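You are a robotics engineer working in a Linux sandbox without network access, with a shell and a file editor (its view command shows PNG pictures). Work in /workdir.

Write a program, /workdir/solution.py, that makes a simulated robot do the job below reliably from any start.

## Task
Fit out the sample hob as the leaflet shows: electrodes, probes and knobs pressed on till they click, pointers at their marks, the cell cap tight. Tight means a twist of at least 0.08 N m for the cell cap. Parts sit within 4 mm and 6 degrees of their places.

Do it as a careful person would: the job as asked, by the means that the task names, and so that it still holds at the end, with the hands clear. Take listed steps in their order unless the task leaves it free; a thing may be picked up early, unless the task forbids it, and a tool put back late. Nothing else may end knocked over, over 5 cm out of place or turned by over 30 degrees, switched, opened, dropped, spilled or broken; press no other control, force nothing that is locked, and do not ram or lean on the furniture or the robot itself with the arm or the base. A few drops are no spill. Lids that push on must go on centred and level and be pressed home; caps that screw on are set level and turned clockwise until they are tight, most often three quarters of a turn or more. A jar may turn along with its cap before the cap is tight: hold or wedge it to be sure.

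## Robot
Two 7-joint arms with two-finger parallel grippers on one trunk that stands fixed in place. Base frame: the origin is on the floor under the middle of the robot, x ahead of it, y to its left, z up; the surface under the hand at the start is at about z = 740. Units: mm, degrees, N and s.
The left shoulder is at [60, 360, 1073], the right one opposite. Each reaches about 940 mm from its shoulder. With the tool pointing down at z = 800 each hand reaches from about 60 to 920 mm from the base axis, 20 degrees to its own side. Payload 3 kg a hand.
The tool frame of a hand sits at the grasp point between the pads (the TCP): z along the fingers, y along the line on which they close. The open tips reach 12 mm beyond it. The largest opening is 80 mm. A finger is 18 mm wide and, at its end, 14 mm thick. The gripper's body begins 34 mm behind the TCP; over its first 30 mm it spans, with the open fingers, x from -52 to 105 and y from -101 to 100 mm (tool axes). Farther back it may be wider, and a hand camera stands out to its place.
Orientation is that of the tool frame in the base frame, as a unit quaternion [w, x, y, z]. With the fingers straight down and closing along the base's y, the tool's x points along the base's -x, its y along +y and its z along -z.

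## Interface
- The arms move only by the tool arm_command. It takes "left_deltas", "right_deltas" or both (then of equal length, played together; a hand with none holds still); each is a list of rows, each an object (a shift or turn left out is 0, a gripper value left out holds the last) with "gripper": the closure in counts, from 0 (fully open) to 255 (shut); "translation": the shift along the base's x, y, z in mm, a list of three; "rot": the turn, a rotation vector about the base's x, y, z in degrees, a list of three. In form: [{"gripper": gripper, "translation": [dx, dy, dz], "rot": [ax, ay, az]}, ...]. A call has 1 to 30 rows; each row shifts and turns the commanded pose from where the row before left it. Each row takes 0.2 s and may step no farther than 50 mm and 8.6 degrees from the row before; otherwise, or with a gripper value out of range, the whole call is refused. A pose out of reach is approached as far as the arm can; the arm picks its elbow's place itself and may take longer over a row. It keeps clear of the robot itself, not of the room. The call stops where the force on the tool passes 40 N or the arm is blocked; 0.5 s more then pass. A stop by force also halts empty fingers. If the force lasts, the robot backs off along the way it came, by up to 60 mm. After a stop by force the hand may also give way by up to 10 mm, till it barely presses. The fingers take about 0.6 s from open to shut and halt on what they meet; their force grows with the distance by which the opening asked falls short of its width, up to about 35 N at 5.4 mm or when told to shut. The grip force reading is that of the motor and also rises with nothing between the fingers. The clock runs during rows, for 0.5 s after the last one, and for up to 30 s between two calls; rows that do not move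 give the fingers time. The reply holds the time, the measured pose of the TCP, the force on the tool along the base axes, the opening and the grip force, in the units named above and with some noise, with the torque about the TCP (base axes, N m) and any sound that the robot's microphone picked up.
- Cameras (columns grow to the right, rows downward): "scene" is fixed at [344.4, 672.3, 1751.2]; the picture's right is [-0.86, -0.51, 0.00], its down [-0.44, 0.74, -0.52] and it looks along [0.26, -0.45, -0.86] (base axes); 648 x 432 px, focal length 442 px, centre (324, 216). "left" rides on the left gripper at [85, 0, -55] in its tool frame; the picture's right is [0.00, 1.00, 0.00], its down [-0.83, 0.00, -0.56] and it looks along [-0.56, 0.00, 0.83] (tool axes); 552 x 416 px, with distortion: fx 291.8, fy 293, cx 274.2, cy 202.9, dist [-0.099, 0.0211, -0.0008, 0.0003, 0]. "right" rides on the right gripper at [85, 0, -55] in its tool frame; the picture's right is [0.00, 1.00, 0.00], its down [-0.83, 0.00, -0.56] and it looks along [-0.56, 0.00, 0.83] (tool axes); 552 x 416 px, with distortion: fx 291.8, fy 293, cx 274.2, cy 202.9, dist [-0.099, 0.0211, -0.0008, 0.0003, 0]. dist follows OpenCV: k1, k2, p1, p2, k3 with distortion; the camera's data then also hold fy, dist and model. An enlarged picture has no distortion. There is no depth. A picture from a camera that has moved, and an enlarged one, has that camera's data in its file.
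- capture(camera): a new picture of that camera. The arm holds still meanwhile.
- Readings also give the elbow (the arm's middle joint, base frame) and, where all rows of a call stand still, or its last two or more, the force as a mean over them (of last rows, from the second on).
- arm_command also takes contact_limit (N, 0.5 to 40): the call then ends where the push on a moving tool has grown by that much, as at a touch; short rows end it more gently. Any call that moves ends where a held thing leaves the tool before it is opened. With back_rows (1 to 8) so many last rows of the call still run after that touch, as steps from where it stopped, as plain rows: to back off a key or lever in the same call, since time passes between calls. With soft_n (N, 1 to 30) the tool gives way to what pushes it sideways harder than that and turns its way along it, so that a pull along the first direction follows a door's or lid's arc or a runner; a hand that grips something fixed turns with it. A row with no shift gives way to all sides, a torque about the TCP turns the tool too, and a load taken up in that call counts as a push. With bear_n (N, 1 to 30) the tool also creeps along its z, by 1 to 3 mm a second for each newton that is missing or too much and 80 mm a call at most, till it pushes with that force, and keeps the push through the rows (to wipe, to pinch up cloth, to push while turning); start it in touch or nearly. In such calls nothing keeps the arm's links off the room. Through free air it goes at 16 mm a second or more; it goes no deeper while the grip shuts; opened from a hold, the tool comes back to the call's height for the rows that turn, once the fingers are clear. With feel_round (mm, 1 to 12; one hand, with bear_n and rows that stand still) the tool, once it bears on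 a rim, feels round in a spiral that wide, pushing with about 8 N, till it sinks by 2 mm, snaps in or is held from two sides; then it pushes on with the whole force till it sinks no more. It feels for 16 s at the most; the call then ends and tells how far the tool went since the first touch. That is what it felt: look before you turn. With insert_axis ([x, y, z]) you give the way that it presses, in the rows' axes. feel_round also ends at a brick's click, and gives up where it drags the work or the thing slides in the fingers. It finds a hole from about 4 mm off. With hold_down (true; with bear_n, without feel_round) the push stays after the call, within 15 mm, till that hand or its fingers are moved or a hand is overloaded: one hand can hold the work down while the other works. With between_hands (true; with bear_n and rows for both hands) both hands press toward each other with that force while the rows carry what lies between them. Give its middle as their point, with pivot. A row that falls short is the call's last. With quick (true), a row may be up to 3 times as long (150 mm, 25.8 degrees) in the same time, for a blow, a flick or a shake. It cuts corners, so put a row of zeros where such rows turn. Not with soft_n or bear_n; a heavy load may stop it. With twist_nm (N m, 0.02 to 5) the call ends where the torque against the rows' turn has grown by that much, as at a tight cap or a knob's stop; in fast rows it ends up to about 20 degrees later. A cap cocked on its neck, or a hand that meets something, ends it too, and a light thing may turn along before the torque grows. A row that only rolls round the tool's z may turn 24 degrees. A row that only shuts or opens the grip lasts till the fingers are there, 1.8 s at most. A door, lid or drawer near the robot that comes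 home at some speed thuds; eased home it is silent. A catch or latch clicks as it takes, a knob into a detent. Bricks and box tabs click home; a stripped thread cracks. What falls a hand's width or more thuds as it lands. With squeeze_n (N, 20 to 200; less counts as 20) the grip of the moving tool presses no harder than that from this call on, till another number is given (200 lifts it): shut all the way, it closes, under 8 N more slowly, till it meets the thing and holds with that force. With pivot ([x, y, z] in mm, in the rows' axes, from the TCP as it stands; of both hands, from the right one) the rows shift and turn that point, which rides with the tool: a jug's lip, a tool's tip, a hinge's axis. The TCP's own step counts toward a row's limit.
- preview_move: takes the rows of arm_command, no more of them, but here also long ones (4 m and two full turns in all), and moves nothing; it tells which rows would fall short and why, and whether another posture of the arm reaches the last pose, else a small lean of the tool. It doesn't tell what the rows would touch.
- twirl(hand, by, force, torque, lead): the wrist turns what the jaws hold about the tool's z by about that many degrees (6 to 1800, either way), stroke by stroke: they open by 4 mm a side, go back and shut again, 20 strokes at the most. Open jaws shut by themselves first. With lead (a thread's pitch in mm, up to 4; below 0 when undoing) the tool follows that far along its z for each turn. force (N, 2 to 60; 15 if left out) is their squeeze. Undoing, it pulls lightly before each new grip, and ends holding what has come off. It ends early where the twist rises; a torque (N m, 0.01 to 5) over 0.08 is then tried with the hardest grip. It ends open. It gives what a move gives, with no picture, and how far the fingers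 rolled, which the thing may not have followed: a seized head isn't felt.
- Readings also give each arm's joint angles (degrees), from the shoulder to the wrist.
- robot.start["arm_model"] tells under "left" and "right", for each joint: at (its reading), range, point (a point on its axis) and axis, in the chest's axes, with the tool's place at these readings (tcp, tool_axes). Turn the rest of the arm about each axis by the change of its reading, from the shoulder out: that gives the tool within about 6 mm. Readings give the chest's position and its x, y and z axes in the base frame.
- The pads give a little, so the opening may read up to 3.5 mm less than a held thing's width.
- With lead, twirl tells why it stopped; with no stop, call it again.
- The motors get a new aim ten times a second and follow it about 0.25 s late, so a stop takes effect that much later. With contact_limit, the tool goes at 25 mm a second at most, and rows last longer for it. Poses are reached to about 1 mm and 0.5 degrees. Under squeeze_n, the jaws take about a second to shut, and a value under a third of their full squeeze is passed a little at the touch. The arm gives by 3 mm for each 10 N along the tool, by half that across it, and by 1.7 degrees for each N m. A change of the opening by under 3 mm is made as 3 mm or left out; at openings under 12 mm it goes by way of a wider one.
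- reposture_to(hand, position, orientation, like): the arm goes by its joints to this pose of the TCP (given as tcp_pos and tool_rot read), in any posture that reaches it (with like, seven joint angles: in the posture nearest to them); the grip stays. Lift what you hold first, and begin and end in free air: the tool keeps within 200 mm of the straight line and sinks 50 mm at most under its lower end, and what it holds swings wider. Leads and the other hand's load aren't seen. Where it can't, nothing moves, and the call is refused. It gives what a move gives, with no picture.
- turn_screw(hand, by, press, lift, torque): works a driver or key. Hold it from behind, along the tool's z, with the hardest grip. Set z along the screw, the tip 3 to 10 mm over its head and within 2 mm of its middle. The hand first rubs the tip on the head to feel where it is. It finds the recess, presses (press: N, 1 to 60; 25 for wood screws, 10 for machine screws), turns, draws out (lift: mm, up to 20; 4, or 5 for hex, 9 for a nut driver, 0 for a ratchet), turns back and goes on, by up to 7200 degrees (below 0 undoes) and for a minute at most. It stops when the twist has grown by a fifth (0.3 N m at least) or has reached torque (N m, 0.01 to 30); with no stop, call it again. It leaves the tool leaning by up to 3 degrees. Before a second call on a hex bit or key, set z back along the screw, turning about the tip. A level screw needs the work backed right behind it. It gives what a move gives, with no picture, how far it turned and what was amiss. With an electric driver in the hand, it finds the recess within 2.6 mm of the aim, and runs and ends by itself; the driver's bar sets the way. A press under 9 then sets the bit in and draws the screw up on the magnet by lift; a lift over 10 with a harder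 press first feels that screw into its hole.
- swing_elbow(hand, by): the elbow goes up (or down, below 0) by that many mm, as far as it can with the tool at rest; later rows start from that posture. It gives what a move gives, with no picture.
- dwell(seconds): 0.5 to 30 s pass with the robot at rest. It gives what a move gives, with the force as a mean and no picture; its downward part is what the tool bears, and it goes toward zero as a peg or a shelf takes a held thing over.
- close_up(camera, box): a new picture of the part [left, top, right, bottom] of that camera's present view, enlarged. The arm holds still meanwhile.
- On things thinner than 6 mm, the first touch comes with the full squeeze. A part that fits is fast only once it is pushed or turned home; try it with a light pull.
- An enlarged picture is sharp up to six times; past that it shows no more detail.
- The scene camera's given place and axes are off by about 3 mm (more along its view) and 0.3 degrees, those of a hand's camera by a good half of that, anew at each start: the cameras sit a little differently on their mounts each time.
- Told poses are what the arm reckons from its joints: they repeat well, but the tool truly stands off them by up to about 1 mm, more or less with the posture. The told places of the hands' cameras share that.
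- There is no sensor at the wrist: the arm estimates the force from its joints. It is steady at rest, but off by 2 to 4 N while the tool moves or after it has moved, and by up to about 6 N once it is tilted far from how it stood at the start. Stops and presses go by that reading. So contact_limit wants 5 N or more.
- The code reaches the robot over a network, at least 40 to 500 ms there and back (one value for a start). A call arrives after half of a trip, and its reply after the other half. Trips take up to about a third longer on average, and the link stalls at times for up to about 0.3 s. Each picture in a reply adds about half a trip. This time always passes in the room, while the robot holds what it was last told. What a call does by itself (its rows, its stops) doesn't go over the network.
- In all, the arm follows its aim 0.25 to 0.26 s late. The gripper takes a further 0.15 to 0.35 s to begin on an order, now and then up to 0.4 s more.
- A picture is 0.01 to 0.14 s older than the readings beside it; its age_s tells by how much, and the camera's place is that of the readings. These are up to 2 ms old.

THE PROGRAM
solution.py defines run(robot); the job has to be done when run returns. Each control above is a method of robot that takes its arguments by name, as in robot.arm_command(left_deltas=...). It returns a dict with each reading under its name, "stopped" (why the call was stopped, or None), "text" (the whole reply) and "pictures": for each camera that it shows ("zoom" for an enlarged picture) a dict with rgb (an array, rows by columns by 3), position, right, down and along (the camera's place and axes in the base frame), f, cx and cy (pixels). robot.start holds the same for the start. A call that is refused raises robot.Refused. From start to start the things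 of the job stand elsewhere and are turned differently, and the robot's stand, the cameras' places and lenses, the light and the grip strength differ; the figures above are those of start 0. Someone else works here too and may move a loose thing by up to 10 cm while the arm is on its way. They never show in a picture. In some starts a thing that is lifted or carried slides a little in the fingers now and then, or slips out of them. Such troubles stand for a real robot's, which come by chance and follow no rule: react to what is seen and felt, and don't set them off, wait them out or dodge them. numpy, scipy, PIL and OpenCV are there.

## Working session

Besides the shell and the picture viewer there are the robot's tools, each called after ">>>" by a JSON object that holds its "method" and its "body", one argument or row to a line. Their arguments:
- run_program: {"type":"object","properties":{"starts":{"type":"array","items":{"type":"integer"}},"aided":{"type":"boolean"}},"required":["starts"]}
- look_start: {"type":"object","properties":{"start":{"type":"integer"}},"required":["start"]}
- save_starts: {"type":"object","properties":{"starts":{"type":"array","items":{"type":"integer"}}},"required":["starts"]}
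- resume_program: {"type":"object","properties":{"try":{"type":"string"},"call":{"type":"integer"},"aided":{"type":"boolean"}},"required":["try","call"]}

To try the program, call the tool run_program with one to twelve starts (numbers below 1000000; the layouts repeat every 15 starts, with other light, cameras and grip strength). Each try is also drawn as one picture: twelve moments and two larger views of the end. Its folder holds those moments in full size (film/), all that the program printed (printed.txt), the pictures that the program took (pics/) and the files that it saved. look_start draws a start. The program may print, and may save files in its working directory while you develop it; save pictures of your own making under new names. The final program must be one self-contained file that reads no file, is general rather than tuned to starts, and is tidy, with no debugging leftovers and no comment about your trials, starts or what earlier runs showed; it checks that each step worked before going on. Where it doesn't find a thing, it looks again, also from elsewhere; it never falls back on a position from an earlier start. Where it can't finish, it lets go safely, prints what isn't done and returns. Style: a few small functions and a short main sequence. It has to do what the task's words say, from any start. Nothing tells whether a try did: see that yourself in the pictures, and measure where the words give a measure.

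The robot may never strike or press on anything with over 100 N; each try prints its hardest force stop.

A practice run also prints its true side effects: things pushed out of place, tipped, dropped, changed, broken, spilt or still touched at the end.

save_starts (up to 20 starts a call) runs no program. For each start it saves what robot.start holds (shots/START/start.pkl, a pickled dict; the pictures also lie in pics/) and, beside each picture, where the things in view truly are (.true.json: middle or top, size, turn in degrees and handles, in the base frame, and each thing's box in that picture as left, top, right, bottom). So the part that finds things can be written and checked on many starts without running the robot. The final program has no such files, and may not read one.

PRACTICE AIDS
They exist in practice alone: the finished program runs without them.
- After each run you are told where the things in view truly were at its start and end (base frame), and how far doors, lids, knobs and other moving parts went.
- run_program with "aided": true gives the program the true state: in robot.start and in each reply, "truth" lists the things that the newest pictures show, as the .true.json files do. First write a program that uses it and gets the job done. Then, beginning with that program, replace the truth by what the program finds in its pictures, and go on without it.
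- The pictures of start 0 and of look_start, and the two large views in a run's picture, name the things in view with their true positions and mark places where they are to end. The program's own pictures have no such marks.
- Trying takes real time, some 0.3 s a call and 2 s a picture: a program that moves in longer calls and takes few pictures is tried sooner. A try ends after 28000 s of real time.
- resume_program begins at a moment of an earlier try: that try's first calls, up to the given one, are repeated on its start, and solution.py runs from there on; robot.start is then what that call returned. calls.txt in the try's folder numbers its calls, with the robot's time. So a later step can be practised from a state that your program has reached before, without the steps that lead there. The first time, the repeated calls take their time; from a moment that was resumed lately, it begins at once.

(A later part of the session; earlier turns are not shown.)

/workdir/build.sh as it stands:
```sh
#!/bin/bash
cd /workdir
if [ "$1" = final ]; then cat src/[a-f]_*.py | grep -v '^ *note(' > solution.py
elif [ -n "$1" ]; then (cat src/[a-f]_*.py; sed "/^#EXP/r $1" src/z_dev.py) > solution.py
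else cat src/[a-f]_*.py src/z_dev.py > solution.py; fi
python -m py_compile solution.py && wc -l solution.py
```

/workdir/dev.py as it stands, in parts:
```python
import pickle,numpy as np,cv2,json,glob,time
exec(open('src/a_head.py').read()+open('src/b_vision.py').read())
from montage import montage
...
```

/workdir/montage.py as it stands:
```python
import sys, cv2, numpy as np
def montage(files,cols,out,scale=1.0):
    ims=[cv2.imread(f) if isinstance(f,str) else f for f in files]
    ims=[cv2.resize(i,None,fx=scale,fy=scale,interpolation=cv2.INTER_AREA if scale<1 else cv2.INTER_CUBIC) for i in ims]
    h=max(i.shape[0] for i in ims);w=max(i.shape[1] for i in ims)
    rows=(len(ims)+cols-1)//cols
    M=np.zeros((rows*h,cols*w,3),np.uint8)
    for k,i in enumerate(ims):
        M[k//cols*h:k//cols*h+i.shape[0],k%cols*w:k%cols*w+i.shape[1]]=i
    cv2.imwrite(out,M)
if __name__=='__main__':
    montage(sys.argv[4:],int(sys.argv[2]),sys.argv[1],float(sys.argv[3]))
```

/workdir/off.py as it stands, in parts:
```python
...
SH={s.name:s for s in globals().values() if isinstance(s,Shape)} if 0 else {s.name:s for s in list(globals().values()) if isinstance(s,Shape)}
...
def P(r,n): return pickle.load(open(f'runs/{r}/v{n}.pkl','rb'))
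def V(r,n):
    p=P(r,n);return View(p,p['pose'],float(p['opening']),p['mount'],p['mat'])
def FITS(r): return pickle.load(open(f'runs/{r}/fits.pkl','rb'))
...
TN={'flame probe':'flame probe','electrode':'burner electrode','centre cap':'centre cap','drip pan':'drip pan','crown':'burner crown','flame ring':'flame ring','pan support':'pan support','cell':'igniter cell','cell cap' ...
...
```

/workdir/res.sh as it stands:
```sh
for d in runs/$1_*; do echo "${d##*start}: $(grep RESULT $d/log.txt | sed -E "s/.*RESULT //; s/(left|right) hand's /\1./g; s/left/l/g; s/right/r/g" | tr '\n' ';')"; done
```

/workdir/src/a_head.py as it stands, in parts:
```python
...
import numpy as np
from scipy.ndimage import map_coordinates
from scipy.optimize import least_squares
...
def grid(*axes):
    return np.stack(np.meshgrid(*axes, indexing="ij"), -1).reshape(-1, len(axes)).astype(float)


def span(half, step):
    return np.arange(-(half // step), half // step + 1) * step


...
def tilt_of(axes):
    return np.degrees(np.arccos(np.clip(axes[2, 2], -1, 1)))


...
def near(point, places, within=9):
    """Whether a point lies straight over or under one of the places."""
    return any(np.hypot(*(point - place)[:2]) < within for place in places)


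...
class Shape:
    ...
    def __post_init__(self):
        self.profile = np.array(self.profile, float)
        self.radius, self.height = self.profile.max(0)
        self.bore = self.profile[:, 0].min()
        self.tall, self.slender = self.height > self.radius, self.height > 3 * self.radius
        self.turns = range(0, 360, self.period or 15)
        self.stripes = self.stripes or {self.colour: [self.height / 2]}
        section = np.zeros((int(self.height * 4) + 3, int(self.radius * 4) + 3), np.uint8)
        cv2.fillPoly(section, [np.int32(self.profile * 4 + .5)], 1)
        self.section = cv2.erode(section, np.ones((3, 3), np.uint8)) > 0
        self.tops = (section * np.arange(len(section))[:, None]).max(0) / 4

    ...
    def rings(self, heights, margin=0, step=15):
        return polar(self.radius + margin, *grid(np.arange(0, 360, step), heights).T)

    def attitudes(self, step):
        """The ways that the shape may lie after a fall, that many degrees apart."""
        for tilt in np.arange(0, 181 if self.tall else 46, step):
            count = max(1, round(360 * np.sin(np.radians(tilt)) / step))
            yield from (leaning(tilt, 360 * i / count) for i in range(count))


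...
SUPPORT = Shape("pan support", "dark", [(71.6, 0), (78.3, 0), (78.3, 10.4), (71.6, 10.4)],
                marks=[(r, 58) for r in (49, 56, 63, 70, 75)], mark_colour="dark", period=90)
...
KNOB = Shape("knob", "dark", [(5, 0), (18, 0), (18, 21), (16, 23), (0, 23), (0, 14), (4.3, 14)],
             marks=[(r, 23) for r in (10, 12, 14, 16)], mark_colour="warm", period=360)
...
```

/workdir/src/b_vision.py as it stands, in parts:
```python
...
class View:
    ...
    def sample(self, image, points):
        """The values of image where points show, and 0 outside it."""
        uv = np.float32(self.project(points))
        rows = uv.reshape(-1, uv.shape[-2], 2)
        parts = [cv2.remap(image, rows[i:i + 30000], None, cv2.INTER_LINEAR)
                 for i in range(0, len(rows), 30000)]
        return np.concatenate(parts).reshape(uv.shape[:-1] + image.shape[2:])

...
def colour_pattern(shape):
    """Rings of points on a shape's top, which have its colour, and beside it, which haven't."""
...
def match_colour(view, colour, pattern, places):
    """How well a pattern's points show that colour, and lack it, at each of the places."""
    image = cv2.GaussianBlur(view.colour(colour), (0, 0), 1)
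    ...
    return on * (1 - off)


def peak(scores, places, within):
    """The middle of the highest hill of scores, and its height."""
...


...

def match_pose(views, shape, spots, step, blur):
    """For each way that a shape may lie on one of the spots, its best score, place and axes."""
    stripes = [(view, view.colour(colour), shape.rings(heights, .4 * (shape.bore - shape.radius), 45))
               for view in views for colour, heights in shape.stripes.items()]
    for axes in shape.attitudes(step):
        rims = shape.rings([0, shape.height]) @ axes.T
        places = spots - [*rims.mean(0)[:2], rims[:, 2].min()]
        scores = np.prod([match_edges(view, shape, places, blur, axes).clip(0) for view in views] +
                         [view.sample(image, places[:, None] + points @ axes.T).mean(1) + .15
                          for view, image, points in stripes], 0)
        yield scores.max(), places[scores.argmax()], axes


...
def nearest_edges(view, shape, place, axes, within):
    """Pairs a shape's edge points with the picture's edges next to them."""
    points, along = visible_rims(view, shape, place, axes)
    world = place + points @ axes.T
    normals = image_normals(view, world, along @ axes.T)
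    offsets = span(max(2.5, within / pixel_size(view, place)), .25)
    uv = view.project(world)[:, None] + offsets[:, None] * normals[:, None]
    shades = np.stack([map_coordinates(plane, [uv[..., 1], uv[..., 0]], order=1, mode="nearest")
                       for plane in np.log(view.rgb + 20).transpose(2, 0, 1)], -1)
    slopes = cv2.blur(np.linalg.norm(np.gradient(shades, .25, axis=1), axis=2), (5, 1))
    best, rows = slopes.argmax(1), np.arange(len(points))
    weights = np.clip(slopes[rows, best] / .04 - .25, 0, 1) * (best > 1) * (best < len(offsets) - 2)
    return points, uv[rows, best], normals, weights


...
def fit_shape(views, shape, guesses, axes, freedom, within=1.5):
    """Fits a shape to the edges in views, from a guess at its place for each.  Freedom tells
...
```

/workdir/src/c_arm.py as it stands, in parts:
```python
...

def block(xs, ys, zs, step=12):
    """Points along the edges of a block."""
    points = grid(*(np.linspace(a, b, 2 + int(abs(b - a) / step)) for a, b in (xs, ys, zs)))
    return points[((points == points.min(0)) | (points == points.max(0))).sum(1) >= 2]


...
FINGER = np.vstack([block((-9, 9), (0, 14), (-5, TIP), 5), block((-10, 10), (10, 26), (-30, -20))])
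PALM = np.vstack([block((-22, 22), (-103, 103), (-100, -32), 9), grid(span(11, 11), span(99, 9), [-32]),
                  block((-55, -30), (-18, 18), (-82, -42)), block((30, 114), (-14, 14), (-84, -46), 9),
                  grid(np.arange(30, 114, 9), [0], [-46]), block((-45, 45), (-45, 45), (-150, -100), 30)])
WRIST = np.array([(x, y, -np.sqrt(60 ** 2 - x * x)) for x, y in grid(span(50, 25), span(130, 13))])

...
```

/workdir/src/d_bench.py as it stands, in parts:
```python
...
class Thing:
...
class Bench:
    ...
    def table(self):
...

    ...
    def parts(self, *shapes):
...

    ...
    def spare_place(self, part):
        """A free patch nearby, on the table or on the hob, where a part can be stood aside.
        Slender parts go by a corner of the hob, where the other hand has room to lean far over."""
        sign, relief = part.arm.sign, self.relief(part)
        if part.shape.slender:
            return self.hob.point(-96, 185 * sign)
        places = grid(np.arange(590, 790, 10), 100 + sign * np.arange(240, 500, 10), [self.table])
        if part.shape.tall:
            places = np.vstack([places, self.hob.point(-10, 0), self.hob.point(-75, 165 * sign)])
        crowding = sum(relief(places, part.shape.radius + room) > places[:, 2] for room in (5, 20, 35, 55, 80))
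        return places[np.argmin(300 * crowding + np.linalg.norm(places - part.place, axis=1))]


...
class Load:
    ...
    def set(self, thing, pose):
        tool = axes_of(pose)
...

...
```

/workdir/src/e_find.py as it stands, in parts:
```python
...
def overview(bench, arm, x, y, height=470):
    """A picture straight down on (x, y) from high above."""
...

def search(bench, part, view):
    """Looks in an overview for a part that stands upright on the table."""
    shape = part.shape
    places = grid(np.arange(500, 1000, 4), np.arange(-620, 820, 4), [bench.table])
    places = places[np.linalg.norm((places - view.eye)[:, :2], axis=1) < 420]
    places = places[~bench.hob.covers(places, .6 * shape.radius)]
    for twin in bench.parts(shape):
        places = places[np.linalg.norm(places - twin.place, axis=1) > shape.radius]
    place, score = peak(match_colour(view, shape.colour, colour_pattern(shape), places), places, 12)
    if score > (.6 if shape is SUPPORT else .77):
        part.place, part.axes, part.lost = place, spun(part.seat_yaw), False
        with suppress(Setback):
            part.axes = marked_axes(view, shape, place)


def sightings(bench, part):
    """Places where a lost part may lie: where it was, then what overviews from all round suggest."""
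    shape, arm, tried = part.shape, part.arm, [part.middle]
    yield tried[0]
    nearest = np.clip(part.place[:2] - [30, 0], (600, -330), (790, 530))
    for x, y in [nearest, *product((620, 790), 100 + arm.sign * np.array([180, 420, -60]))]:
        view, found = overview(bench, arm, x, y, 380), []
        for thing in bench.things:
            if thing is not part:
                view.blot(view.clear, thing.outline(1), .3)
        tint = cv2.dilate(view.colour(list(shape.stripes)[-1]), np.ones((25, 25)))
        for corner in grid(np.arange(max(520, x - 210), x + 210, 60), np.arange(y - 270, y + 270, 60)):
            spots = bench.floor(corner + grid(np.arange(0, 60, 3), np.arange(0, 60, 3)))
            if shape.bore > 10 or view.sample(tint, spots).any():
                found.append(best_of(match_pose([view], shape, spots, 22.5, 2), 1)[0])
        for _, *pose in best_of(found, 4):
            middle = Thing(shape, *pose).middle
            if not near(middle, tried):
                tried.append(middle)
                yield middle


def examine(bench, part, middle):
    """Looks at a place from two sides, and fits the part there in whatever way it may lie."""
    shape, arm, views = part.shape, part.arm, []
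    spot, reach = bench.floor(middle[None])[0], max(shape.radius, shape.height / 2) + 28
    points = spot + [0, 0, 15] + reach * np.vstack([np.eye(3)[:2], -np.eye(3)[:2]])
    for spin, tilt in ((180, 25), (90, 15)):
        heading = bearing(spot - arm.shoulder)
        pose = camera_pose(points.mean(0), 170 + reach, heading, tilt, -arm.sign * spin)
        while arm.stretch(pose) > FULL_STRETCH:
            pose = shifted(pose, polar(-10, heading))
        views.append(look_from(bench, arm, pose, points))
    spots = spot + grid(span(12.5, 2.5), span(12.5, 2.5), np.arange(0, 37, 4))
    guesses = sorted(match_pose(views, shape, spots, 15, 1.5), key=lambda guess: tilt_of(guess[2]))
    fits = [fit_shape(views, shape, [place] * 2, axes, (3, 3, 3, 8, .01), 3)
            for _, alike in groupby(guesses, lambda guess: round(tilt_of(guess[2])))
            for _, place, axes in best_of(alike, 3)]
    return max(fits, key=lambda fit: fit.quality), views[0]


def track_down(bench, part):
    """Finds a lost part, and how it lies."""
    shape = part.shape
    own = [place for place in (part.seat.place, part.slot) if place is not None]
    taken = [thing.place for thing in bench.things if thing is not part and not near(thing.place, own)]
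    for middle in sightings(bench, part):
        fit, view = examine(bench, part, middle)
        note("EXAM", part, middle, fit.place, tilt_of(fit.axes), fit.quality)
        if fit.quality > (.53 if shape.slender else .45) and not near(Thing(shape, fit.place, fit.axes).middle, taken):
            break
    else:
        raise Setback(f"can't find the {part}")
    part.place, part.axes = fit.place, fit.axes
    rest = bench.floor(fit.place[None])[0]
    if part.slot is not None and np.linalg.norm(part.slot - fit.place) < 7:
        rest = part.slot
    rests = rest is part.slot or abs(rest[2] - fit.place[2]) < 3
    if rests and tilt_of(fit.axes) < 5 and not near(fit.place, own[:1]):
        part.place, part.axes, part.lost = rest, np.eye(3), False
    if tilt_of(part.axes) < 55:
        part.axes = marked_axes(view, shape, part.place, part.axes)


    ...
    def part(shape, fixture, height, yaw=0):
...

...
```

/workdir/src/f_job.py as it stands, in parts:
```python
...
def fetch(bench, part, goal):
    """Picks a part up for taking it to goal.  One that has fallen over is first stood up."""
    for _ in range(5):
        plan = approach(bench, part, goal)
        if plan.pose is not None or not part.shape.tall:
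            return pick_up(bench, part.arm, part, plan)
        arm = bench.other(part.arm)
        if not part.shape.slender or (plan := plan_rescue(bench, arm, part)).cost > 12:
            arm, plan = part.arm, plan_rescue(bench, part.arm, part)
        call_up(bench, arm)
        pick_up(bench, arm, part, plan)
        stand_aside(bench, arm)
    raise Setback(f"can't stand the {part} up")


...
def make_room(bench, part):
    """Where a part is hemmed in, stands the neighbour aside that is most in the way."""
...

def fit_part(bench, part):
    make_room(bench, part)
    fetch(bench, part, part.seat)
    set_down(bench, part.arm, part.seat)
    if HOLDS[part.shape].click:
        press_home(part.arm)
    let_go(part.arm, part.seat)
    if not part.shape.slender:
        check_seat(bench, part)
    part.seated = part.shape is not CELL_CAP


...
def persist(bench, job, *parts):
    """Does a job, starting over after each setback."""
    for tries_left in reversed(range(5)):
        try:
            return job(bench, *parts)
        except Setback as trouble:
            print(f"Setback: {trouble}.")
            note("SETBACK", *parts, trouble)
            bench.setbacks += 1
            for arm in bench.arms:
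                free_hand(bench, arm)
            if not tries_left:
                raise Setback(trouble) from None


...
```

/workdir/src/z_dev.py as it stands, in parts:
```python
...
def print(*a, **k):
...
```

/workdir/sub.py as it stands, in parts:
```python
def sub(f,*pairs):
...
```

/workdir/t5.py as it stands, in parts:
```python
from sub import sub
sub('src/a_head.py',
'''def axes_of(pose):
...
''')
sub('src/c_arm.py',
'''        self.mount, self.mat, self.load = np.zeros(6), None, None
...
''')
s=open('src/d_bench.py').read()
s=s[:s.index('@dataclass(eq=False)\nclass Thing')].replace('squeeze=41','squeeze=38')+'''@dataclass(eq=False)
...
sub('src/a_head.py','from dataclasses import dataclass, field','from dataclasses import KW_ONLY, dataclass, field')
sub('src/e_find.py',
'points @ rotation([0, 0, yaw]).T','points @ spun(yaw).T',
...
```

View /workdir/m.png

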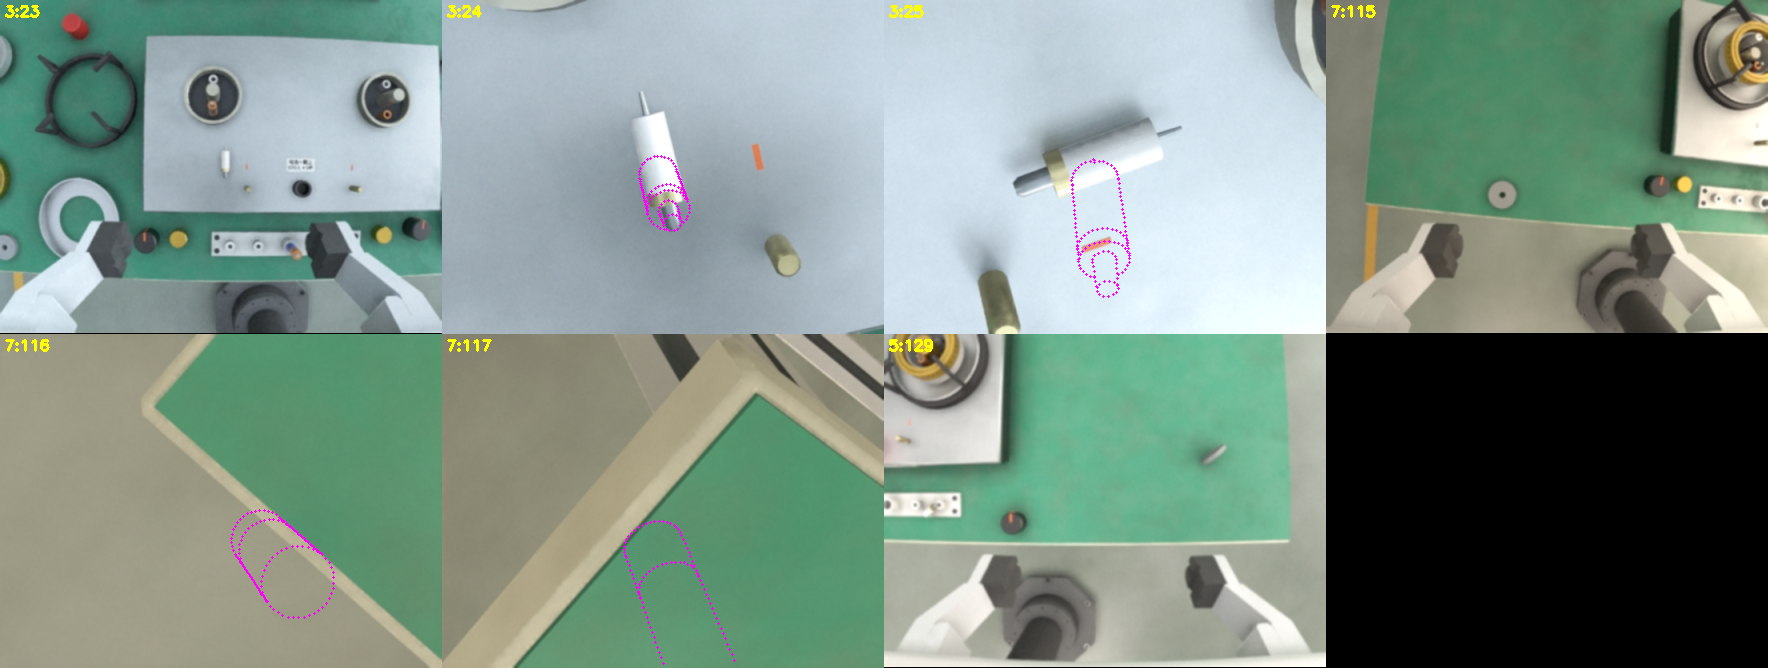

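```bash
cd /workdir && cat > t20.py <<'EOF'
from off import *
import re
def share(views, shape, place, axes):
    out = []
    for colour, heights in shape.stripes.items():
        pts = place + shape.rings(heights, .4 * (shape.bore - shape.radius), 45) @ axes.T
        out.append([v.sample(v.colour(colour), pts).mean() for v in views])
    return np.array(out)
rows = []
for r in sorted(glob.glob('runs/02[2-7]_start*')):
    r = r[5:]
    try: F = FITS(r)
    except Exception: continue
    L = open(f'runs/{r}/log.txt').read().split('\n')
    for l in L:
        m = re.match(r"\d+s c\d+ p(\d+) EXAM \w+ hand's (.*?) \[(.*?)\] \[(.*?)\] (\S+) (\S+)", l)
        if not m: continue
        n, sh, q = int(m[1]), SH[m[2]], float(m[6])
        if q < .38: continue
        f = max([f for f in F if f['views'] == [n - 1, n]], key=lambda f: f['q'])
        mid = Thing(sh, f['place'], f['axes']).middle
        p = P(r, n)
        T = [np.linalg.norm(np.array(t['centre']) - mid) for t in p['truth'] or [] if t['name'] == TN[sh.name]]
        if sh is SUPPORT: T = [x - 20 for x in T]
        s = share([V(r, n - 1), V(r, n)], sh, f['place'], f['axes'])
        rows.append((sh.name, 'T' if T and min(T) < 5 else 'F' if T else '?', round(q, 2), round(float(s.mean(1).min()), 2), round(float(s.mean()), 2), r[1:3] + '.' + r[9:] + ':' + str(n), mid.round().astype(int).tolist(), round(tilt_of(f['axes']))))
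pickle.dump(rows, open('t20.pkl', 'wb'))
for name in sorted({r[0] for r in rows}):
    T = [r for r in rows if r[0] == name and r[1] == 'T']
    print(name, 'true n', len(T), 'q', sorted(r[2] for r in T)[:5], 'min-colour', sorted(r[3] for r in T)[:5], 'mean', sorted(r[4] for r in T)[:5])
    O = sorted([r for r in rows if r[0] == name and r[1] != 'T' and r[2] > .42], key=lambda r: -r[3])
    for r in O[:7]: print('   ', *r[1:])
    print('    ...', len(O))
EOF
python t20.py
```

```text
cell true n 4 q [0.52, 0.7, 0.76, 0.78] min-colour [0.62, 0.88, 0.92, 0.92] mean [0.81, 0.88, 0.96, 0.96]
    F 0.57 0.0 0.24 27.2:121 [792, 219, 845] 165
    F 0.44 0.0 0.19 27.7:107 [789, 224, 845] 165
    F 0.44 0.0 0.27 27.7:109 [790, -25, 846] 161
    F 0.45 0.0 0.17 27.7:119 [608, 322, 767] 139
    F 0.44 0.0 0.0 27.7:124 [829, 233, 836] 176
    F 0.45 0.0 0.0 27.7:140 [823, 243, 851] 176
    F 0.53 0.0 0.0 27.7:145 [804, -76, 865] 162
    ... 7
cell cap true n 0 q [] min-colour [] mean []
    ? 0.62 1.0 1.0 25.1:92 [889, 384, 754] 0
    ? 0.68 1.0 1.0 27.2:155 [944, 456, 754] 0
    ? 0.62 1.0 1.0 27.6:130 [947, 452, 754] 0
    ? 0.65 0.98 0.98 27.7:152 [940, 454, 753] 0
    ... 4
centre cap true n 9 q [0.55, 0.55, 0.56, 0.6, 0.63] min-colour [0.94, 0.94, 1.0, 1.0, 1.0] mean [0.94, 0.94, 1.0, 1.0, 1.0]
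    ... 0
crown true n 3 q [0.75, 0.83, 0.85] min-colour [1.0, 1.0, 1.0] mean [1.0, 1.0, 1.0]
    ... 0
drip pan true n 3 q [0.55, 0.61, 0.76] min-colour [1.0, 1.0, 1.0] mean [1.0, 1.0, 1.0]
    ... 0
electrode true n 60 q [0.51, 0.56, 0.57, 0.62, 0.62] min-colour [0.62, 0.65, 0.65, 0.69, 0.69] mean [0.77, 0.79, 0.79, 0.81, 0.83]
    F 0.64 0.92 0.93 26.3:42 [597, -42, 746] 91
    F 0.55 0.91 0.91 26.3:44 [597, -42, 746] 92
    F 0.61 0.81 0.87 27.5:40 [580, 22, 754] 107
    F 0.63 0.72 0.81 27.5:42 [580, 22, 754] 107
    F 0.43 0.7 0.81 27.5:36 [686, 174, 821] 5
    F 0.6 0.69 0.84 26.3:37 [603, -23, 751] 93
    F 0.57 0.69 0.79 27.5:38 [580, 22, 754] 108
    ... 22
flame probe true n 36 q [0.52, 0.58, 0.61, 0.62, 0.62] min-colour [0.0, 0.57, 0.6, 0.65, 0.67] mean [0.45, 0.74, 0.75, 0.75, 0.76]
    F 0.69 0.88 0.91 27.7:33 [684, -88, 804] 91
    F 0.45 0.81 0.87 27.6:40 [568, 63, 751] 90
    F 0.75 0.81 0.81 27.7:31 [736, 0, 804] 91
    F 0.54 0.31 0.56 26.6:26 [588, 50, 765] 0
    F 0.55 0.25 0.53 26.6:99 [588, 50, 765] 0
    F 0.76 0.17 0.5 26.6:63 [587, 50, 768] 0
    F 0.5 0.06 0.33 27.4:53 [789, -20, 824] 172
    ... 12
flame ring true n 4 q [0.92, 0.92, 0.93, 0.93] min-colour [0.83, 0.84, 0.92, 1.0] mean [0.83, 0.84, 0.92, 1.0]
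    ... 0
knob true n 1 q [0.85] min-colour [0.94] mean [0.94]
    ? 0.84 0.94 0.94 24.60:88 [555, -78, 752] 0
    F 0.88 0.88 0.88 27.6:155 [587, -220, 752] 0
    F 0.82 0.88 0.88 27.7:180 [626, -141, 753] 0
    F 0.73 0.81 0.81 27.3:163 [610, -123, 752] 0
    F 0.84 0.75 0.75 27.6:153 [553, -48, 758] 85
    F 0.46 0.0 0.0 27.3:171 [638, 248, 779] 96
    F 0.51 0.0 0.0 27.3:173 [638, 237, 777] 96
    ... 8
knob seal true n 2 q [0.73, 0.79] min-colour [1.0, 1.0] mean [1.0, 1.0]
    ... 0
pan support true n 3 q [0.56, 0.82, 0.88] min-colour [0.86, 1.0, 1.0] mean [0.86, 1.0, 1.0]
    ? 0.86 1.0 1.0 24.61:67 [787, -247, 747] 0
    ? 0.68 0.94 0.94 24.61:61 [809, 223, 805] 0
    ? 0.55 0.94 0.94 24.63:61 [813, 221, 805] 1
    ? 0.59 0.87 0.87 24.60:59 [810, 223, 805] 0
    ? 0.61 0.87 0.87 24.62:60 [810, 221, 805] 0
    ... 5
```

```bash
cd /workdir && cp -r src src_027 && cat > ed1.py <<'EOF'
from sub import sub
sub('src/a_head.py',
'from scipy.ndimage import map_coordinates', 'from scipy.ndimage import map_coordinates, uniform_filter1d',
'''        self.tall, self.slender = self.height > self.radius, self.height > 3 * self.radius
        self.turns = range(0, 360, self.period or 15)
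        self.stripes = self.stripes or {self.colour: [self.height / 2]}
''', '''        self.small, self.slender = self.radius < 30, self.height > 3 * self.radius
        self.turns = range(0, 360, self.period or 15)
        self.stripes = {colour: self.rings(heights, .4 * (self.bore - self.radius), 45) for colour, heights
                        in (self.stripes or {self.colour: [self.height / 2]}).items()}
''',
'''        for tilt in np.arange(0, 181 if self.tall else 46, step):
''', '''        steepest = 180 if self.height > self.radius else 90 if self.small else 45
        for tilt in np.arange(0, steepest + 1, step):
''')
sub('src/b_vision.py',
'''    stripes = [(view, view.colour(colour), shape.rings(heights, .4 * (shape.bore - shape.radius), 45))
               for view in views for colour, heights in shape.stripes.items()]
    for axes in shape.attitudes(step):
''', '''    stripes = stripes_in(views, shape)
    for axes in shape.attitudes(step):
''',
'''def match_pose(views, shape, spots, step, blur):
''', '''def stripes_in(views, shape):
    """For each view and each of a shape's colours: the view, where it shows that colour, and
    points of the shape that have it."""
    return [(view, view.colour(colour), points) for view in views for colour, points in shape.stripes.items()]


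def match_pose(views, shape, spots, step, blur):
''',
'''cv2.blur(np.linalg.norm(np.gradient(shades, .25, axis=1), axis=2), (5, 1))''',
'''uniform_filter1d(np.linalg.norm(np.gradient(shades, .25, axis=1), axis=2), 5, mode="mirror")''')
sub('src/c_arm.py',
'''    """Points along the edges of a block."""''', '''    """Points on the faces of a block."""''',
'''    return points[((points == points.min(0)) | (points == points.max(0))).sum(1) >= 2]''',
'''    return points[((points == points.min(0)) | (points == points.max(0))).any(1)]''',
'''PALM = np.vstack([block((-22, 22), (-103, 103), (-100, -32), 9), grid(span(11, 11), span(99, 9), [-32]),
                  block((-55, -30), (-18, 18), (-82, -42)), block((30, 114), (-14, 14), (-84, -46), 9),
                  grid(np.arange(30, 114, 9), [0], [-46]), block((-45, 45), (-45, 45), (-150, -100), 30)])
''', '''PALM = np.vstack([block((-22, 22), (-103, 103), (-100, -32)), block((-55, -30), (-18, 18), (-82, -42)),
                  block((30, 114), (-14, 14), (-84, -46)), block((-45, 45), (-45, 45), (-150, -100), 30)])
''',
'def block(xs, ys, zs, step=12):', 'def block(xs, ys, zs, step=10):')
sub('src/d_bench.py', "        if part.shape.tall:\n", "        if part.shape.small:\n")
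sub('src/e_find.py',
'''def search(bench, part, view):
    """Looks in an overview for a part that stands upright on the table."""
''', '''def search(bench, part, view, within=np.inf):
    """Looks in an overview for a part that stands upright on the table."""
''',
'''    for twin in bench.parts(shape):
        places = places[np.linalg.norm(places - twin.place, axis=1) > shape.radius]
    place, score = peak(match_colour(view, shape.colour, colour_pattern(shape), places), places, 12)
''', '''    for twin in set(bench.parts(shape)) - {part}:
        places = places[np.linalg.norm(places - twin.place, axis=1) > shape.radius]
    scores = match_colour(view, shape.colour, colour_pattern(shape), places)
    place, score = peak(scores * (np.linalg.norm(places - part.place, axis=1) < within), places, 12)
''',
'''def sightings(bench, part):
''', '''def look_round(bench, part):
    """Looks whether the loose parts round a lost one still stand where they stood."""
    view = overview(bench, part.arm, *np.clip(part.place[:2] - [30, 0], (620, -290), (790, 490)))
    for other in bench.parts():
        if not other.lost and other.slot is None and other.place[2] < bench.table + 5:
            search(bench, other, view, 130)


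def sightings(bench, part):
''',
'''    return max(fits, key=lambda fit: fit.quality), views[0]
''', '''    fit = max(fits, key=lambda fit: fit.quality)
    colours = [view.sample(image, fit.place + points @ fit.axes.T).mean()
               for view, image, points in stripes_in(views, shape)]
    fit.quality = min(fit.quality, np.mean(colours))
    return fit, views[0]
''',
'''        if fit.quality > (.53 if shape.slender else .45) and not near(Thing(shape, fit.place, fit.axes).middle, taken):''',
'''        if fit.quality > .44 and not near(Thing(shape, fit.place, fit.axes).middle, taken):''')
sub('src/f_job.py',
"        if plan.pose is not None or not part.shape.tall:", "        if plan.pose is not None or not part.shape.small:",
'''def fit_part(bench, part):
    make_room(bench, part)
''', '''def fit_part(bench, part):
    if part.lost:
        look_round(bench, part)
    make_room(bench, part)
''',
"        except Setback as trouble:\n            print", "        except (Setback, ValueError) as trouble:\n            print")
EOF
python ed1.py && ./build.sh && grep -n "\.tall" src/*.py *.py | head; cat > t21.py <<'EOF'
from off import *
print(len(PALM), len(FINGER))
v = V('027_start3', 24)
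f = fit_shape([v], KNOB, [np.array([0., 900, 700])], np.eye(3), (3,3,3,8,.01), 3); print(f.quality)
EOF
python t21.py; time python mock.py 2>&1 | tail -20 | cut -c1-200
```

```text
1522 solution.py
ed1.py:4:'''        self.tall, self.slender = self.height > self.radius, self.height > 3 * self.radius
ed1.py:12:'''        for tilt in np.arange(0, 181 if self.tall else 46, step):
ed1.py:45:sub('src/d_bench.py', "        if part.shape.tall:\n", "        if part.shape.small:\n")
ed1.py:81:"        if plan.pose is not None or not part.shape.tall:", "        if plan.pose is not None or not part.shape.small:",
890 116
0.0
The hob is fitted out.
5 robot 599s calls 240 cpu 25s ringr c39 t0 y160 | capl c36 t45 y-180
The hob is fitted out.
6 robot 603s calls 241 cpu 23s ringr c27 t0 y178 | capl c36 t45 y-180
The hob is fitted out.
7 robot 604s calls 241 cpu 23s ringr c27 t0 y166 | capl c36 t45 y-180
The hob is fitted out.
8 robot 599s calls 240 cpu 26s ringr c24 t0 y177 | capl c36 t45 y-180
The hob is fitted out.
9 robot 611s calls 246 cpu 26s ringr c24 t0 y176 | capl c36 t45 y-180
The hob is fitted out.
10 robot 615s calls 247 cpu 24s ringr c27 t0 y158 | capl c36 t45 y-180
The hob is fitted out.
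11 robot 600s calls 240 cpu 22s ringr c24 t0 y177 | capl c36 t45 y-180
The hob is fitted out.
12 robot 622s calls 248 cpu 24s ringr c24 t0 y-177 | capl c36 t45 y-180
The hob is fitted out.
13 robot 623s calls 249 cpu 31s ROOM left hand's centre cap 46 ["left hand's knob"] [np.float64(18.116666666666667)] | ringr c24 t0 y-174 | capl c36 t45 y-180
The hob is fitted out.
14 robot 595s calls 238 cpu 22s ringr c24 t0 y170 | capl c38 t45 y-180
real	3m15.567s
user	5m47.735s
sys	0m25.665s
```

```bash
cd /workdir && ./build.sh x_slip.py
```

```text
1565 solution.py
```

>>> {"method": "run_program", "body": {
  "starts": [3,4,5,6,7,8],
  "aided": true
}}

```text
start 3: the program ran to its end; ended at 1360 s after 609 calls; force stops 0; side effects: none; picture: runs/029_start3/film.png
truly, at the start (base frame, mm): drip pan middle [623.0, 443.0, 747.0], turned -100.0 degrees; burner crown middle [902.0, 621.0, 753.0], turned -60.0 degrees; flame ring middle [689.0, 623.0, 746.0], turned -82.0 degrees; centre cap middle [599.0, 277.0, 748.0], turned -100.0 degrees; pan support middle [821.0, 427.0, 769.0], turned -89.0 degrees; knob seal middle [569.0, 588.0, 743.0], turned -78.0 degrees; drip pan middle [624.0, -245.0, 747.0], turned -100.0 degrees; burner crown middle [874.0, -424.0, 753.0], turned -78.0 degrees; flame ring middle [704.0, -410.0, 746.0], turned -109.0 degrees; centre cap middle [602.0, -60.0, 748.0], turned -72.0 degrees; pan support middle [845.0, -232.0, 769.0], turned -91.0 degrees; knob seal middle [587.0, -375.0, 743.0], turned -54.0 degrees; igniter cell middle [588.0, 100.0, 769.0], turned -90.0 degrees; burner electrode middle [588.0, 195.0, 767.0], turned -90.0 degrees; flame probe middle [588.0, 150.0, 767.0], turned -90.0 degrees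; pointer knob middle [595.0, 328.0, 751.0], turned -90.0 degrees
truly, at the end (base frame, mm): drip pan middle [811.0, 221.0, 805.0], turned -100.0 degrees; burner crown middle [811.0, 222.0, 816.0], turned -60.0 degrees; flame ring middle [812.0, 221.0, 828.0], turned -98.0 degrees; centre cap middle [811.0, 222.0, 828.0], turned -100.0 degrees; pan support middle [812.0, 221.0, 827.0], turned -90.0 degrees; knob seal middle [684.0, 175.0, 801.0], turned -82.0 degrees; drip pan middle [810.0, -22.0, 805.0], turned -132.0 degrees; burner crown middle [811.0, -22.0, 816.0], turned -63.0 degrees; flame ring middle [811.0, -22.0, 828.0], turned -126.0 degrees; centre cap middle [809.0, -22.0, 828.0], turned -88.0 degrees; pan support middle [811.0, -23.0, 827.0], turned -90.0 degrees; knob seal middle [685.0, 24.0, 801.0], turned -55.0 degrees; burner electrode middle [832.0, 222.0, 822.0], turned 177.0 degrees; flame probe middle [789.0, 222.0, 822.0], turned -105.0 degrees; pointer knob middle [685.0, 175.0, 817.0], turned -89.0 degrees; burner electrode middle [831.0, -22.0, 822.0], turned -64.0 degrees
The hob is fitted out.

start 4: the program ran to its end; ended at 2305 s after 806 calls; force stops 0; side effects: hob probe1 on the floor; picture: runs/029_start4/film.png
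truly, at the start (base frame, mm): drip pan middle [614.0, 432.0, 747.0], turned -92.0 degrees; burner crown middle [862.0, 616.0, 753.0], turned -66.0 degrees; flame ring middle [702.0, 589.0, 746.0], turned -99.0 degrees; centre cap middle [562.0, 260.0, 748.0], turned -69.0 degrees; pan support middle [818.0, 436.0, 769.0], turned -92.0 degrees; knob seal middle [593.0, 611.0, 743.0], turned -121.0 degrees; drip pan middle [651.0, -248.0, 747.0], turned -98.0 degrees; burner crown middle [832.0, -393.0, 753.0], turned -83.0 degrees; flame ring middle [706.0, -417.0, 746.0], turned -79.0 degrees; centre cap middle [564.0, -59.0, 748.0], turned -82.0 degrees; pan support middle [846.0, -237.0, 769.0], turned -84.0 degrees; knob seal middle [586.0, -409.0, 743.0], turned -84.0 degrees; igniter cell middle [588.0, 100.0, 769.0], turned -90.0 degrees; burner electrode middle [588.0, 195.0, 767.0], turned -90.0 degrees; flame probe middle [588.0, 150.0, 767.0], turned -90.0 degrees; pointer knob middle [593.0, 316.0, 751.0], turned -99.0 degrees
truly, at the end (base frame, mm): drip pan middle [811.0, 221.0, 805.0], turned -98.0 degrees; burner crown middle [810.0, 222.0, 816.0], turned -67.0 degrees; flame ring middle [809.0, 222.0, 828.0], turned -100.0 degrees; centre cap middle [810.0, 222.0, 828.0], turned -69.0 degrees; pan support middle [812.0, 221.0, 827.0], turned -90.0 degrees; knob seal middle [686.0, 175.0, 801.0], turned -120.0 degrees; drip pan middle [810.0, -23.0, 805.0], turned -128.0 degrees; burner crown middle [811.0, -22.0, 816.0], turned -68.0 degrees; flame ring middle [810.0, -24.0, 828.0], turned -138.0 degrees; centre cap middle [810.0, -22.0, 828.0], turned -83.0 degrees; pan support middle [811.0, -21.0, 827.0], turned -90.0 degrees; knob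 seal middle [685.0, 25.0, 801.0], turned -83.0 degrees; burner electrode middle [832.0, 222.0, 822.0], turned 177.0 degrees; flame probe middle [789.0, 222.0, 822.0], turned 120.0 degrees; pointer knob middle [685.0, 175.0, 817.0], turned -90.0 degrees; burner electrode middle [831.0, -22.0, 822.0], turned -13.0 degrees
The hob is fitted out.

start 5: the program ran to its end; ended at 1607 s after 579 calls; force stops 0; side effects: none; picture: runs/029_start5/film.png
truly, at the start (base frame, mm): drip pan middle [634.0, 437.0, 747.0], turned -90.0 degrees; burner crown middle [827.0, 621.0, 753.0], turned -100.0 degrees; flame ring middle [688.0, 600.0, 746.0], turned -108.0 degrees; centre cap middle [555.0, 258.0, 748.0], turned -78.0 degrees; pan support middle [830.0, 435.0, 769.0], turned -90.0 degrees; knob seal middle [587.0, 560.0, 743.0], turned -107.0 degrees; drip pan middle [628.0, -234.0, 747.0], turned -88.0 degrees; burner crown middle [890.0, -400.0, 753.0], turned -82.0 degrees; flame ring middle [711.0, -429.0, 746.0], turned -95.0 degrees; centre cap middle [586.0, -66.0, 748.0], turned -91.0 degrees; pan support middle [826.0, -225.0, 769.0], turned -97.0 degrees; knob seal middle [592.0, -397.0, 743.0], turned -88.0 degrees; igniter cell middle [588.0, 100.0, 769.0], turned -90.0 degrees; burner electrode middle [588.0, 195.0, 767.0], turned -90.0 degrees; flame probe middle [588.0, 150.0, 767.0], turned -90.0 degrees; pointer knob middle [611.0, 305.0, 751.0], turned -99.0 degrees
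truly, at the end (base frame, mm): drip pan middle [810.0, 223.0, 805.0], turned -86.0 degrees; burner crown middle [811.0, 222.0, 816.0], turned -100.0 degrees; flame ring middle [810.0, 223.0, 828.0], turned -109.0 degrees; centre cap middle [555.0, 258.0, 748.0], turned -78.0 degrees; pan support middle [811.0, 223.0, 827.0], turned -90.0 degrees; knob seal middle [685.0, 176.0, 801.0], turned -113.0 degrees; drip pan middle [810.0, -22.0, 805.0], turned -131.0 degrees; burner crown middle [810.0, -21.0, 816.0], turned -81.0 degrees; flame ring middle [810.0, -22.0, 828.0], turned -113.0 degrees; centre cap middle [586.0, -66.0, 748.0], turned -91.0 degrees; pan support middle [810.0, -23.0, 827.0], turned -90.0 degrees; knob seal middle [685.0, 24.0, 801.0], turned -87.0 degrees; burner electrode middle [831.0, 222.0, 822.0], turned 178.0 degrees; flame probe middle [788.0, 222.0, 822.0], turned -105.0 degrees; pointer knob middle [685.0, 175.0, 817.0], turned -90.0 degrees; burner electrode middle [831.0, -22.0, 822.0], turned -29.0 degrees
The hob is fitted out.

start 6: the program ran to its end; ended at 1929 s after 781 calls; force stops 0; side effects: none; picture: runs/029_start6/film.png
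truly, at the start (base frame, mm): drip pan middle [635.0, 454.0, 747.0], turned -88.0 degrees; burner crown middle [833.0, 626.0, 753.0], turned -124.0 degrees; flame ring middle [713.0, 629.0, 746.0], turned -91.0 degrees; centre cap middle [612.0, 277.0, 748.0], turned -80.0 degrees; pan support middle [827.0, 432.0, 769.0], turned -92.0 degrees; knob seal middle [616.0, 587.0, 743.0], turned -64.0 degrees; drip pan middle [676.0, -243.0, 747.0], turned -99.0 degrees; burner crown middle [835.0, -402.0, 753.0], turned -83.0 degrees; flame ring middle [706.0, -406.0, 746.0], turned -77.0 degrees; centre cap middle [559.0, -76.0, 748.0], turned -85.0 degrees; pan support middle [863.0, -247.0, 769.0], turned -94.0 degrees; knob seal middle [592.0, -391.0, 743.0], turned -70.0 degrees; igniter cell middle [588.0, 100.0, 769.0], turned -90.0 degrees; burner electrode middle [588.0, 195.0, 767.0], turned -90.0 degrees; flame probe middle [588.0, 150.0, 767.0], turned -90.0 degrees; pointer knob middle [608.0, 343.0, 751.0], turned -69.0 degrees
truly, at the end (base frame, mm): drip pan middle [810.0, 221.0, 805.0], turned -92.0 degrees; burner crown middle [810.0, 221.0, 816.0], turned -124.0 degrees; flame ring middle [810.0, 220.0, 828.0], turned -137.0 degrees; centre cap middle [811.0, 222.0, 828.0], turned -127.0 degrees; pan support middle [810.0, 221.0, 827.0], turned -90.0 degrees; knob seal middle [685.0, 175.0, 801.0], turned -67.0 degrees; drip pan middle [810.0, -21.0, 805.0], turned -116.0 degrees; burner crown middle [810.0, -22.0, 816.0], turned -68.0 degrees; flame ring middle [810.0, -23.0, 828.0], turned -119.0 degrees; centre cap middle [810.0, -21.0, 828.0], turned -85.0 degrees; pan support middle [809.0, -20.0, 827.0], turned -90.0 degrees; knob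 seal middle [686.0, 24.0, 801.0], turned -70.0 degrees; burner electrode middle [832.0, 222.0, 822.0], turned -31.0 degrees; flame probe middle [789.0, 222.0, 822.0], turned -63.0 degrees; pointer knob middle [685.0, 175.0, 817.0], turned -89.0 degrees; burner electrode middle [832.0, -22.0, 822.0], turned -90.0 degrees
The hob is fitted out.

start 7: the program ran to its end; ended at 2254 s after 894 calls; force stops 0; side effects: none; picture: runs/029_start7/film.png
truly, at the start (base frame, mm): drip pan middle [615.0, 436.0, 747.0], turned -90.0 degrees; burner crown middle [850.0, 614.0, 753.0], turned -57.0 degrees; flame ring middle [707.0, 597.0, 746.0], turned -91.0 degrees; centre cap middle [607.0, 266.0, 748.0], turned -61.0 degrees; pan support middle [817.0, 440.0, 769.0], turned -89.0 degrees; knob seal middle [562.0, 569.0, 743.0], turned -95.0 degrees; drip pan middle [653.0, -255.0, 747.0], turned -87.0 degrees; burner crown middle [918.0, -399.0, 753.0], turned -64.0 degrees; flame ring middle [700.0, -421.0, 746.0], turned -104.0 degrees; centre cap middle [575.0, -76.0, 748.0], turned -99.0 degrees; pan support middle [835.0, -232.0, 769.0], turned -92.0 degrees; knob seal middle [582.0, -401.0, 743.0], turned -78.0 degrees; igniter cell middle [588.0, 100.0, 769.0], turned -90.0 degrees; burner electrode middle [588.0, 195.0, 767.0], turned -90.0 degrees; flame probe middle [588.0, 150.0, 767.0], turned -90.0 degrees; pointer knob middle [603.0, 325.0, 751.0], turned -79.0 degrees
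truly, at the end (base frame, mm): drip pan middle [811.0, 221.0, 805.0], turned -99.0 degrees; burner crown middle [811.0, 222.0, 816.0], turned -56.0 degrees; flame ring middle [810.0, 222.0, 828.0], turned -139.0 degrees; centre cap middle [811.0, 222.0, 828.0], turned -61.0 degrees; pan support middle [811.0, 221.0, 827.0], turned -90.0 degrees; knob seal middle [685.0, 176.0, 801.0], turned -95.0 degrees; drip pan middle [810.0, -22.0, 805.0], turned -132.0 degrees; burner crown middle [810.0, -21.0, 816.0], turned -64.0 degrees; flame ring middle [811.0, -21.0, 828.0], turned -158.0 degrees; centre cap middle [810.0, -22.0, 828.0], turned -26.0 degrees; pan support middle [810.0, -22.0, 827.0], turned -90.0 degrees; knob seal middle [685.0, 25.0, 801.0], turned -82.0 degrees; igniter cell middle [685.0, 100.0, 797.0], turned 10.0 degrees; burner electrode middle [831.0, 222.0, 822.0], turned -180.0 degrees; flame probe middle [789.0, 222.0, 822.0], turned -137.0 degrees; pointer knob middle [685.0, 175.0, 817.0], turned -90.0 degrees
The hob is fitted out.

start 8: the program ran to its end; ended at 982 s after 496 calls; force stops 0; side effects: none; picture: runs/029_start8/film.png
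truly, at the start (base frame, mm): drip pan middle [638.0, 447.0, 747.0], turned -99.0 degrees; burner crown middle [846.0, 604.0, 753.0], turned -104.0 degrees; flame ring middle [693.0, 596.0, 746.0], turned -98.0 degrees; centre cap middle [566.0, 258.0, 748.0], turned -89.0 degrees; pan support middle [827.0, 435.0, 769.0], turned -91.0 degrees; knob seal middle [573.0, 608.0, 743.0], turned -89.0 degrees; drip pan middle [627.0, -235.0, 747.0], turned -90.0 degrees; burner crown middle [868.0, -407.0, 753.0], turned -112.0 degrees; flame ring middle [690.0, -371.0, 746.0], turned -93.0 degrees; centre cap middle [596.0, -61.0, 748.0], turned -92.0 degrees; pan support middle [918.0, -238.0, 769.0], turned -88.0 degrees; knob seal middle [593.0, -363.0, 743.0], turned -98.0 degrees; igniter cell middle [588.0, 100.0, 769.0], turned -90.0 degrees; burner electrode middle [588.0, 195.0, 767.0], turned -90.0 degrees; flame probe middle [588.0, 150.0, 767.0], turned -90.0 degrees; pointer knob middle [578.0, 329.0, 751.0], turned -105.0 degrees
truly, at the end (base frame, mm): drip pan middle [811.0, 223.0, 805.0], turned -94.0 degrees; burner crown middle [811.0, 223.0, 816.0], turned -104.0 degrees; flame ring middle [811.0, 224.0, 828.0], turned -97.0 degrees; centre cap middle [811.0, 222.0, 828.0], turned -89.0 degrees; pan support middle [812.0, 223.0, 827.0], turned -90.0 degrees; knob seal middle [684.0, 176.0, 801.0], turned -74.0 degrees; drip pan middle [810.0, -23.0, 805.0], turned -132.0 degrees; burner crown middle [810.0, -22.0, 816.0], turned -97.0 degrees; flame ring middle [810.0, -23.0, 828.0], turned -125.0 degrees; centre cap middle [810.0, -21.0, 828.0], turned -107.0 degrees; pan support middle [809.0, -24.0, 827.0], turned -90.0 degrees; knob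 seal middle [684.0, 25.0, 801.0], turned -99.0 degrees; igniter cell middle [685.0, 100.0, 797.0], turned 90.0 degrees; burner electrode middle [832.0, 222.0, 822.0], turned -89.0 degrees; flame probe middle [789.0, 222.0, 822.0], turned -90.0 degrees; pointer knob middle [685.0, 175.0, 817.0], turned -90.0 degrees
The hob is fitted out.
```

```bash
cd /workdir; bash res.sh 029 | cut -c1-400; grep -h "SETBACK" runs/029_start*/log.txt | grep -v purpose | sed 's/^[0-9]*s c[0-9]* p[0-9]* //' | sort | uniq -c | cut -c1-200; grep -n "centre cap" runs/029_start5/log.txt | cut -c1-200 | head -20
```

```text
3: ok l.electrode 1;ok r.electrode 1;ok l.drip pan 1;ok r.pan support 1;ok r.knob 1;ok l.knob 1;
4: ok l.flame probe 1;ok l.electrode 1;FAILED r.flame probe;ok l.drip pan 1;ok l.crown 1;ok l.pan support 1;FAILED l.cell;ok l.knob 2;
5: ok l.electrode 1;ok r.electrode 1;FAILED r.centre cap;FAILED l.centre cap;ok l.crown 1;ok r.knob 1;
6: ok l.flame probe 1;ok l.electrode 1;ok r.flame probe 1;ok r.centre cap 1;ok l.centre cap 1;ok l.crown 1;ok l.cell 2;ok l.cell cap 1;ok r.knob 1;ok l.knob 1;
7: ok l.electrode 1;FAILED r.flame probe;ok r.centre cap 1;ok l.drip pan 1;ok r.crown 1;ok r.pan support 1;ok l.cell 3;ok l.cell cap 1;
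8: ok l.crown 1;FAILED l.cell cap;ok r.knob 1;ok l.knob 1;
      1 SETBACK left hand's cell can't find the left hand's cell
      2 SETBACK left hand's cell can't measure the left hand's cell
      3 SETBACK left hand's cell cap can't measure the left hand's cell cap
      1 SETBACK left hand's cell stopped in row 4 (left hand): the held thing left the tool; the commanded pose is now the measured one
      4 SETBACK left hand's centre cap no room or reach for gripping the left hand's centre cap
      1 SETBACK left hand's crown stopped in row 1 (left hand): the held thing left the tool; the commanded pose is now the measured one
      1 SETBACK left hand's knob can't see how the knob is turned
      1 SETBACK left hand's knob seal the fingers didn't close on the left hand's knob seal
      4 SETBACK right hand's centre cap no room or reach for gripping the left hand's centre cap
      1 SETBACK right hand's flame probe can't find the right hand's flame probe
      2 SETBACK right hand's flame probe can't measure the right hand's flame probe
      1 SETBACK right hand's flame probe can't stand the right hand's flame probe up
      1 SETBACK right hand's flame ring the right hand's flame ring doesn't go in
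      1 SETBACK right hand's pan support the right hand's pan support doesn't go in
      1 SETBACK right hand's pan support the right hand's pan support isn't where it was
95:699s c242 p64 ROOM right hand's centre cap inf ["left hand's centre cap", "right hand's knob"] [np.float64(8.748622980913858), inf]
96:727s c245 p65 LOC left hand's centre cap [ 3. -1. -0.] 0.86
97:727s c245 p65 SETBACK right hand's centre cap no room or reach for gripping the left hand's centre cap
98:755s c251 p65 ROOM right hand's centre cap inf ["left hand's centre cap", "right hand's knob"] [np.float64(8.754157870557089), inf]
99:755s c251 p65 SETBACK right hand's centre cap no room or reach for gripping the left hand's centre cap
100:792s c257 p65 ROOM right hand's centre cap inf ["left hand's centre cap", "right hand's knob"] [np.float64(8.754157870557089), inf]
101:792s c257 p65 SETBACK right hand's centre cap no room or reach for gripping the left hand's centre cap
102:828s c263 p65 ROOM right hand's centre cap inf ["left hand's centre cap", "right hand's knob"] [np.float64(8.754157870557089), inf]
103:828s c263 p65 SETBACK right hand's centre cap no room or reach for gripping the left hand's centre cap
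104:864s c269 p65 RESULT FAILED right hand's centre cap
111:889s c284 p69 ROOM left hand's centre cap inf ["right hand's knob"] [inf]
112:889s c284 p69 SETBACK left hand's centre cap no room or reach for gripping the left hand's centre cap
113:924s c290 p69 ROOM left hand's centre cap inf ["right hand's knob"] [inf]
114:924s c290 p69 SETBACK left hand's centre cap no room or reach for gripping the left hand's centre cap
115:958s c296 p69 ROOM left hand's centre cap inf ["right hand's knob"] [inf]
116:958s c296 p69 SETBACK left hand's centre cap no room or reach for gripping the left hand's centre cap
117:990s c302 p69 ROOM left hand's centre cap inf ["right hand's knob"] [inf]
118:990s c302 p69 SETBACK left hand's centre cap no room or reach for gripping the left hand's centre cap
119:1022s c308 p69 RESULT FAILED left hand's centre cap
228:1607s c579 p139 END [('drip pan', [810.0, 223.0, 805.0], -86.0, 0), ('burner crown', [811.0, 222.0, 816.0], -100.0, 0), ('flame ring', [810.0, 223.0, 828.0], -109.0, 0), ('centre cap', [555.0, 258
```

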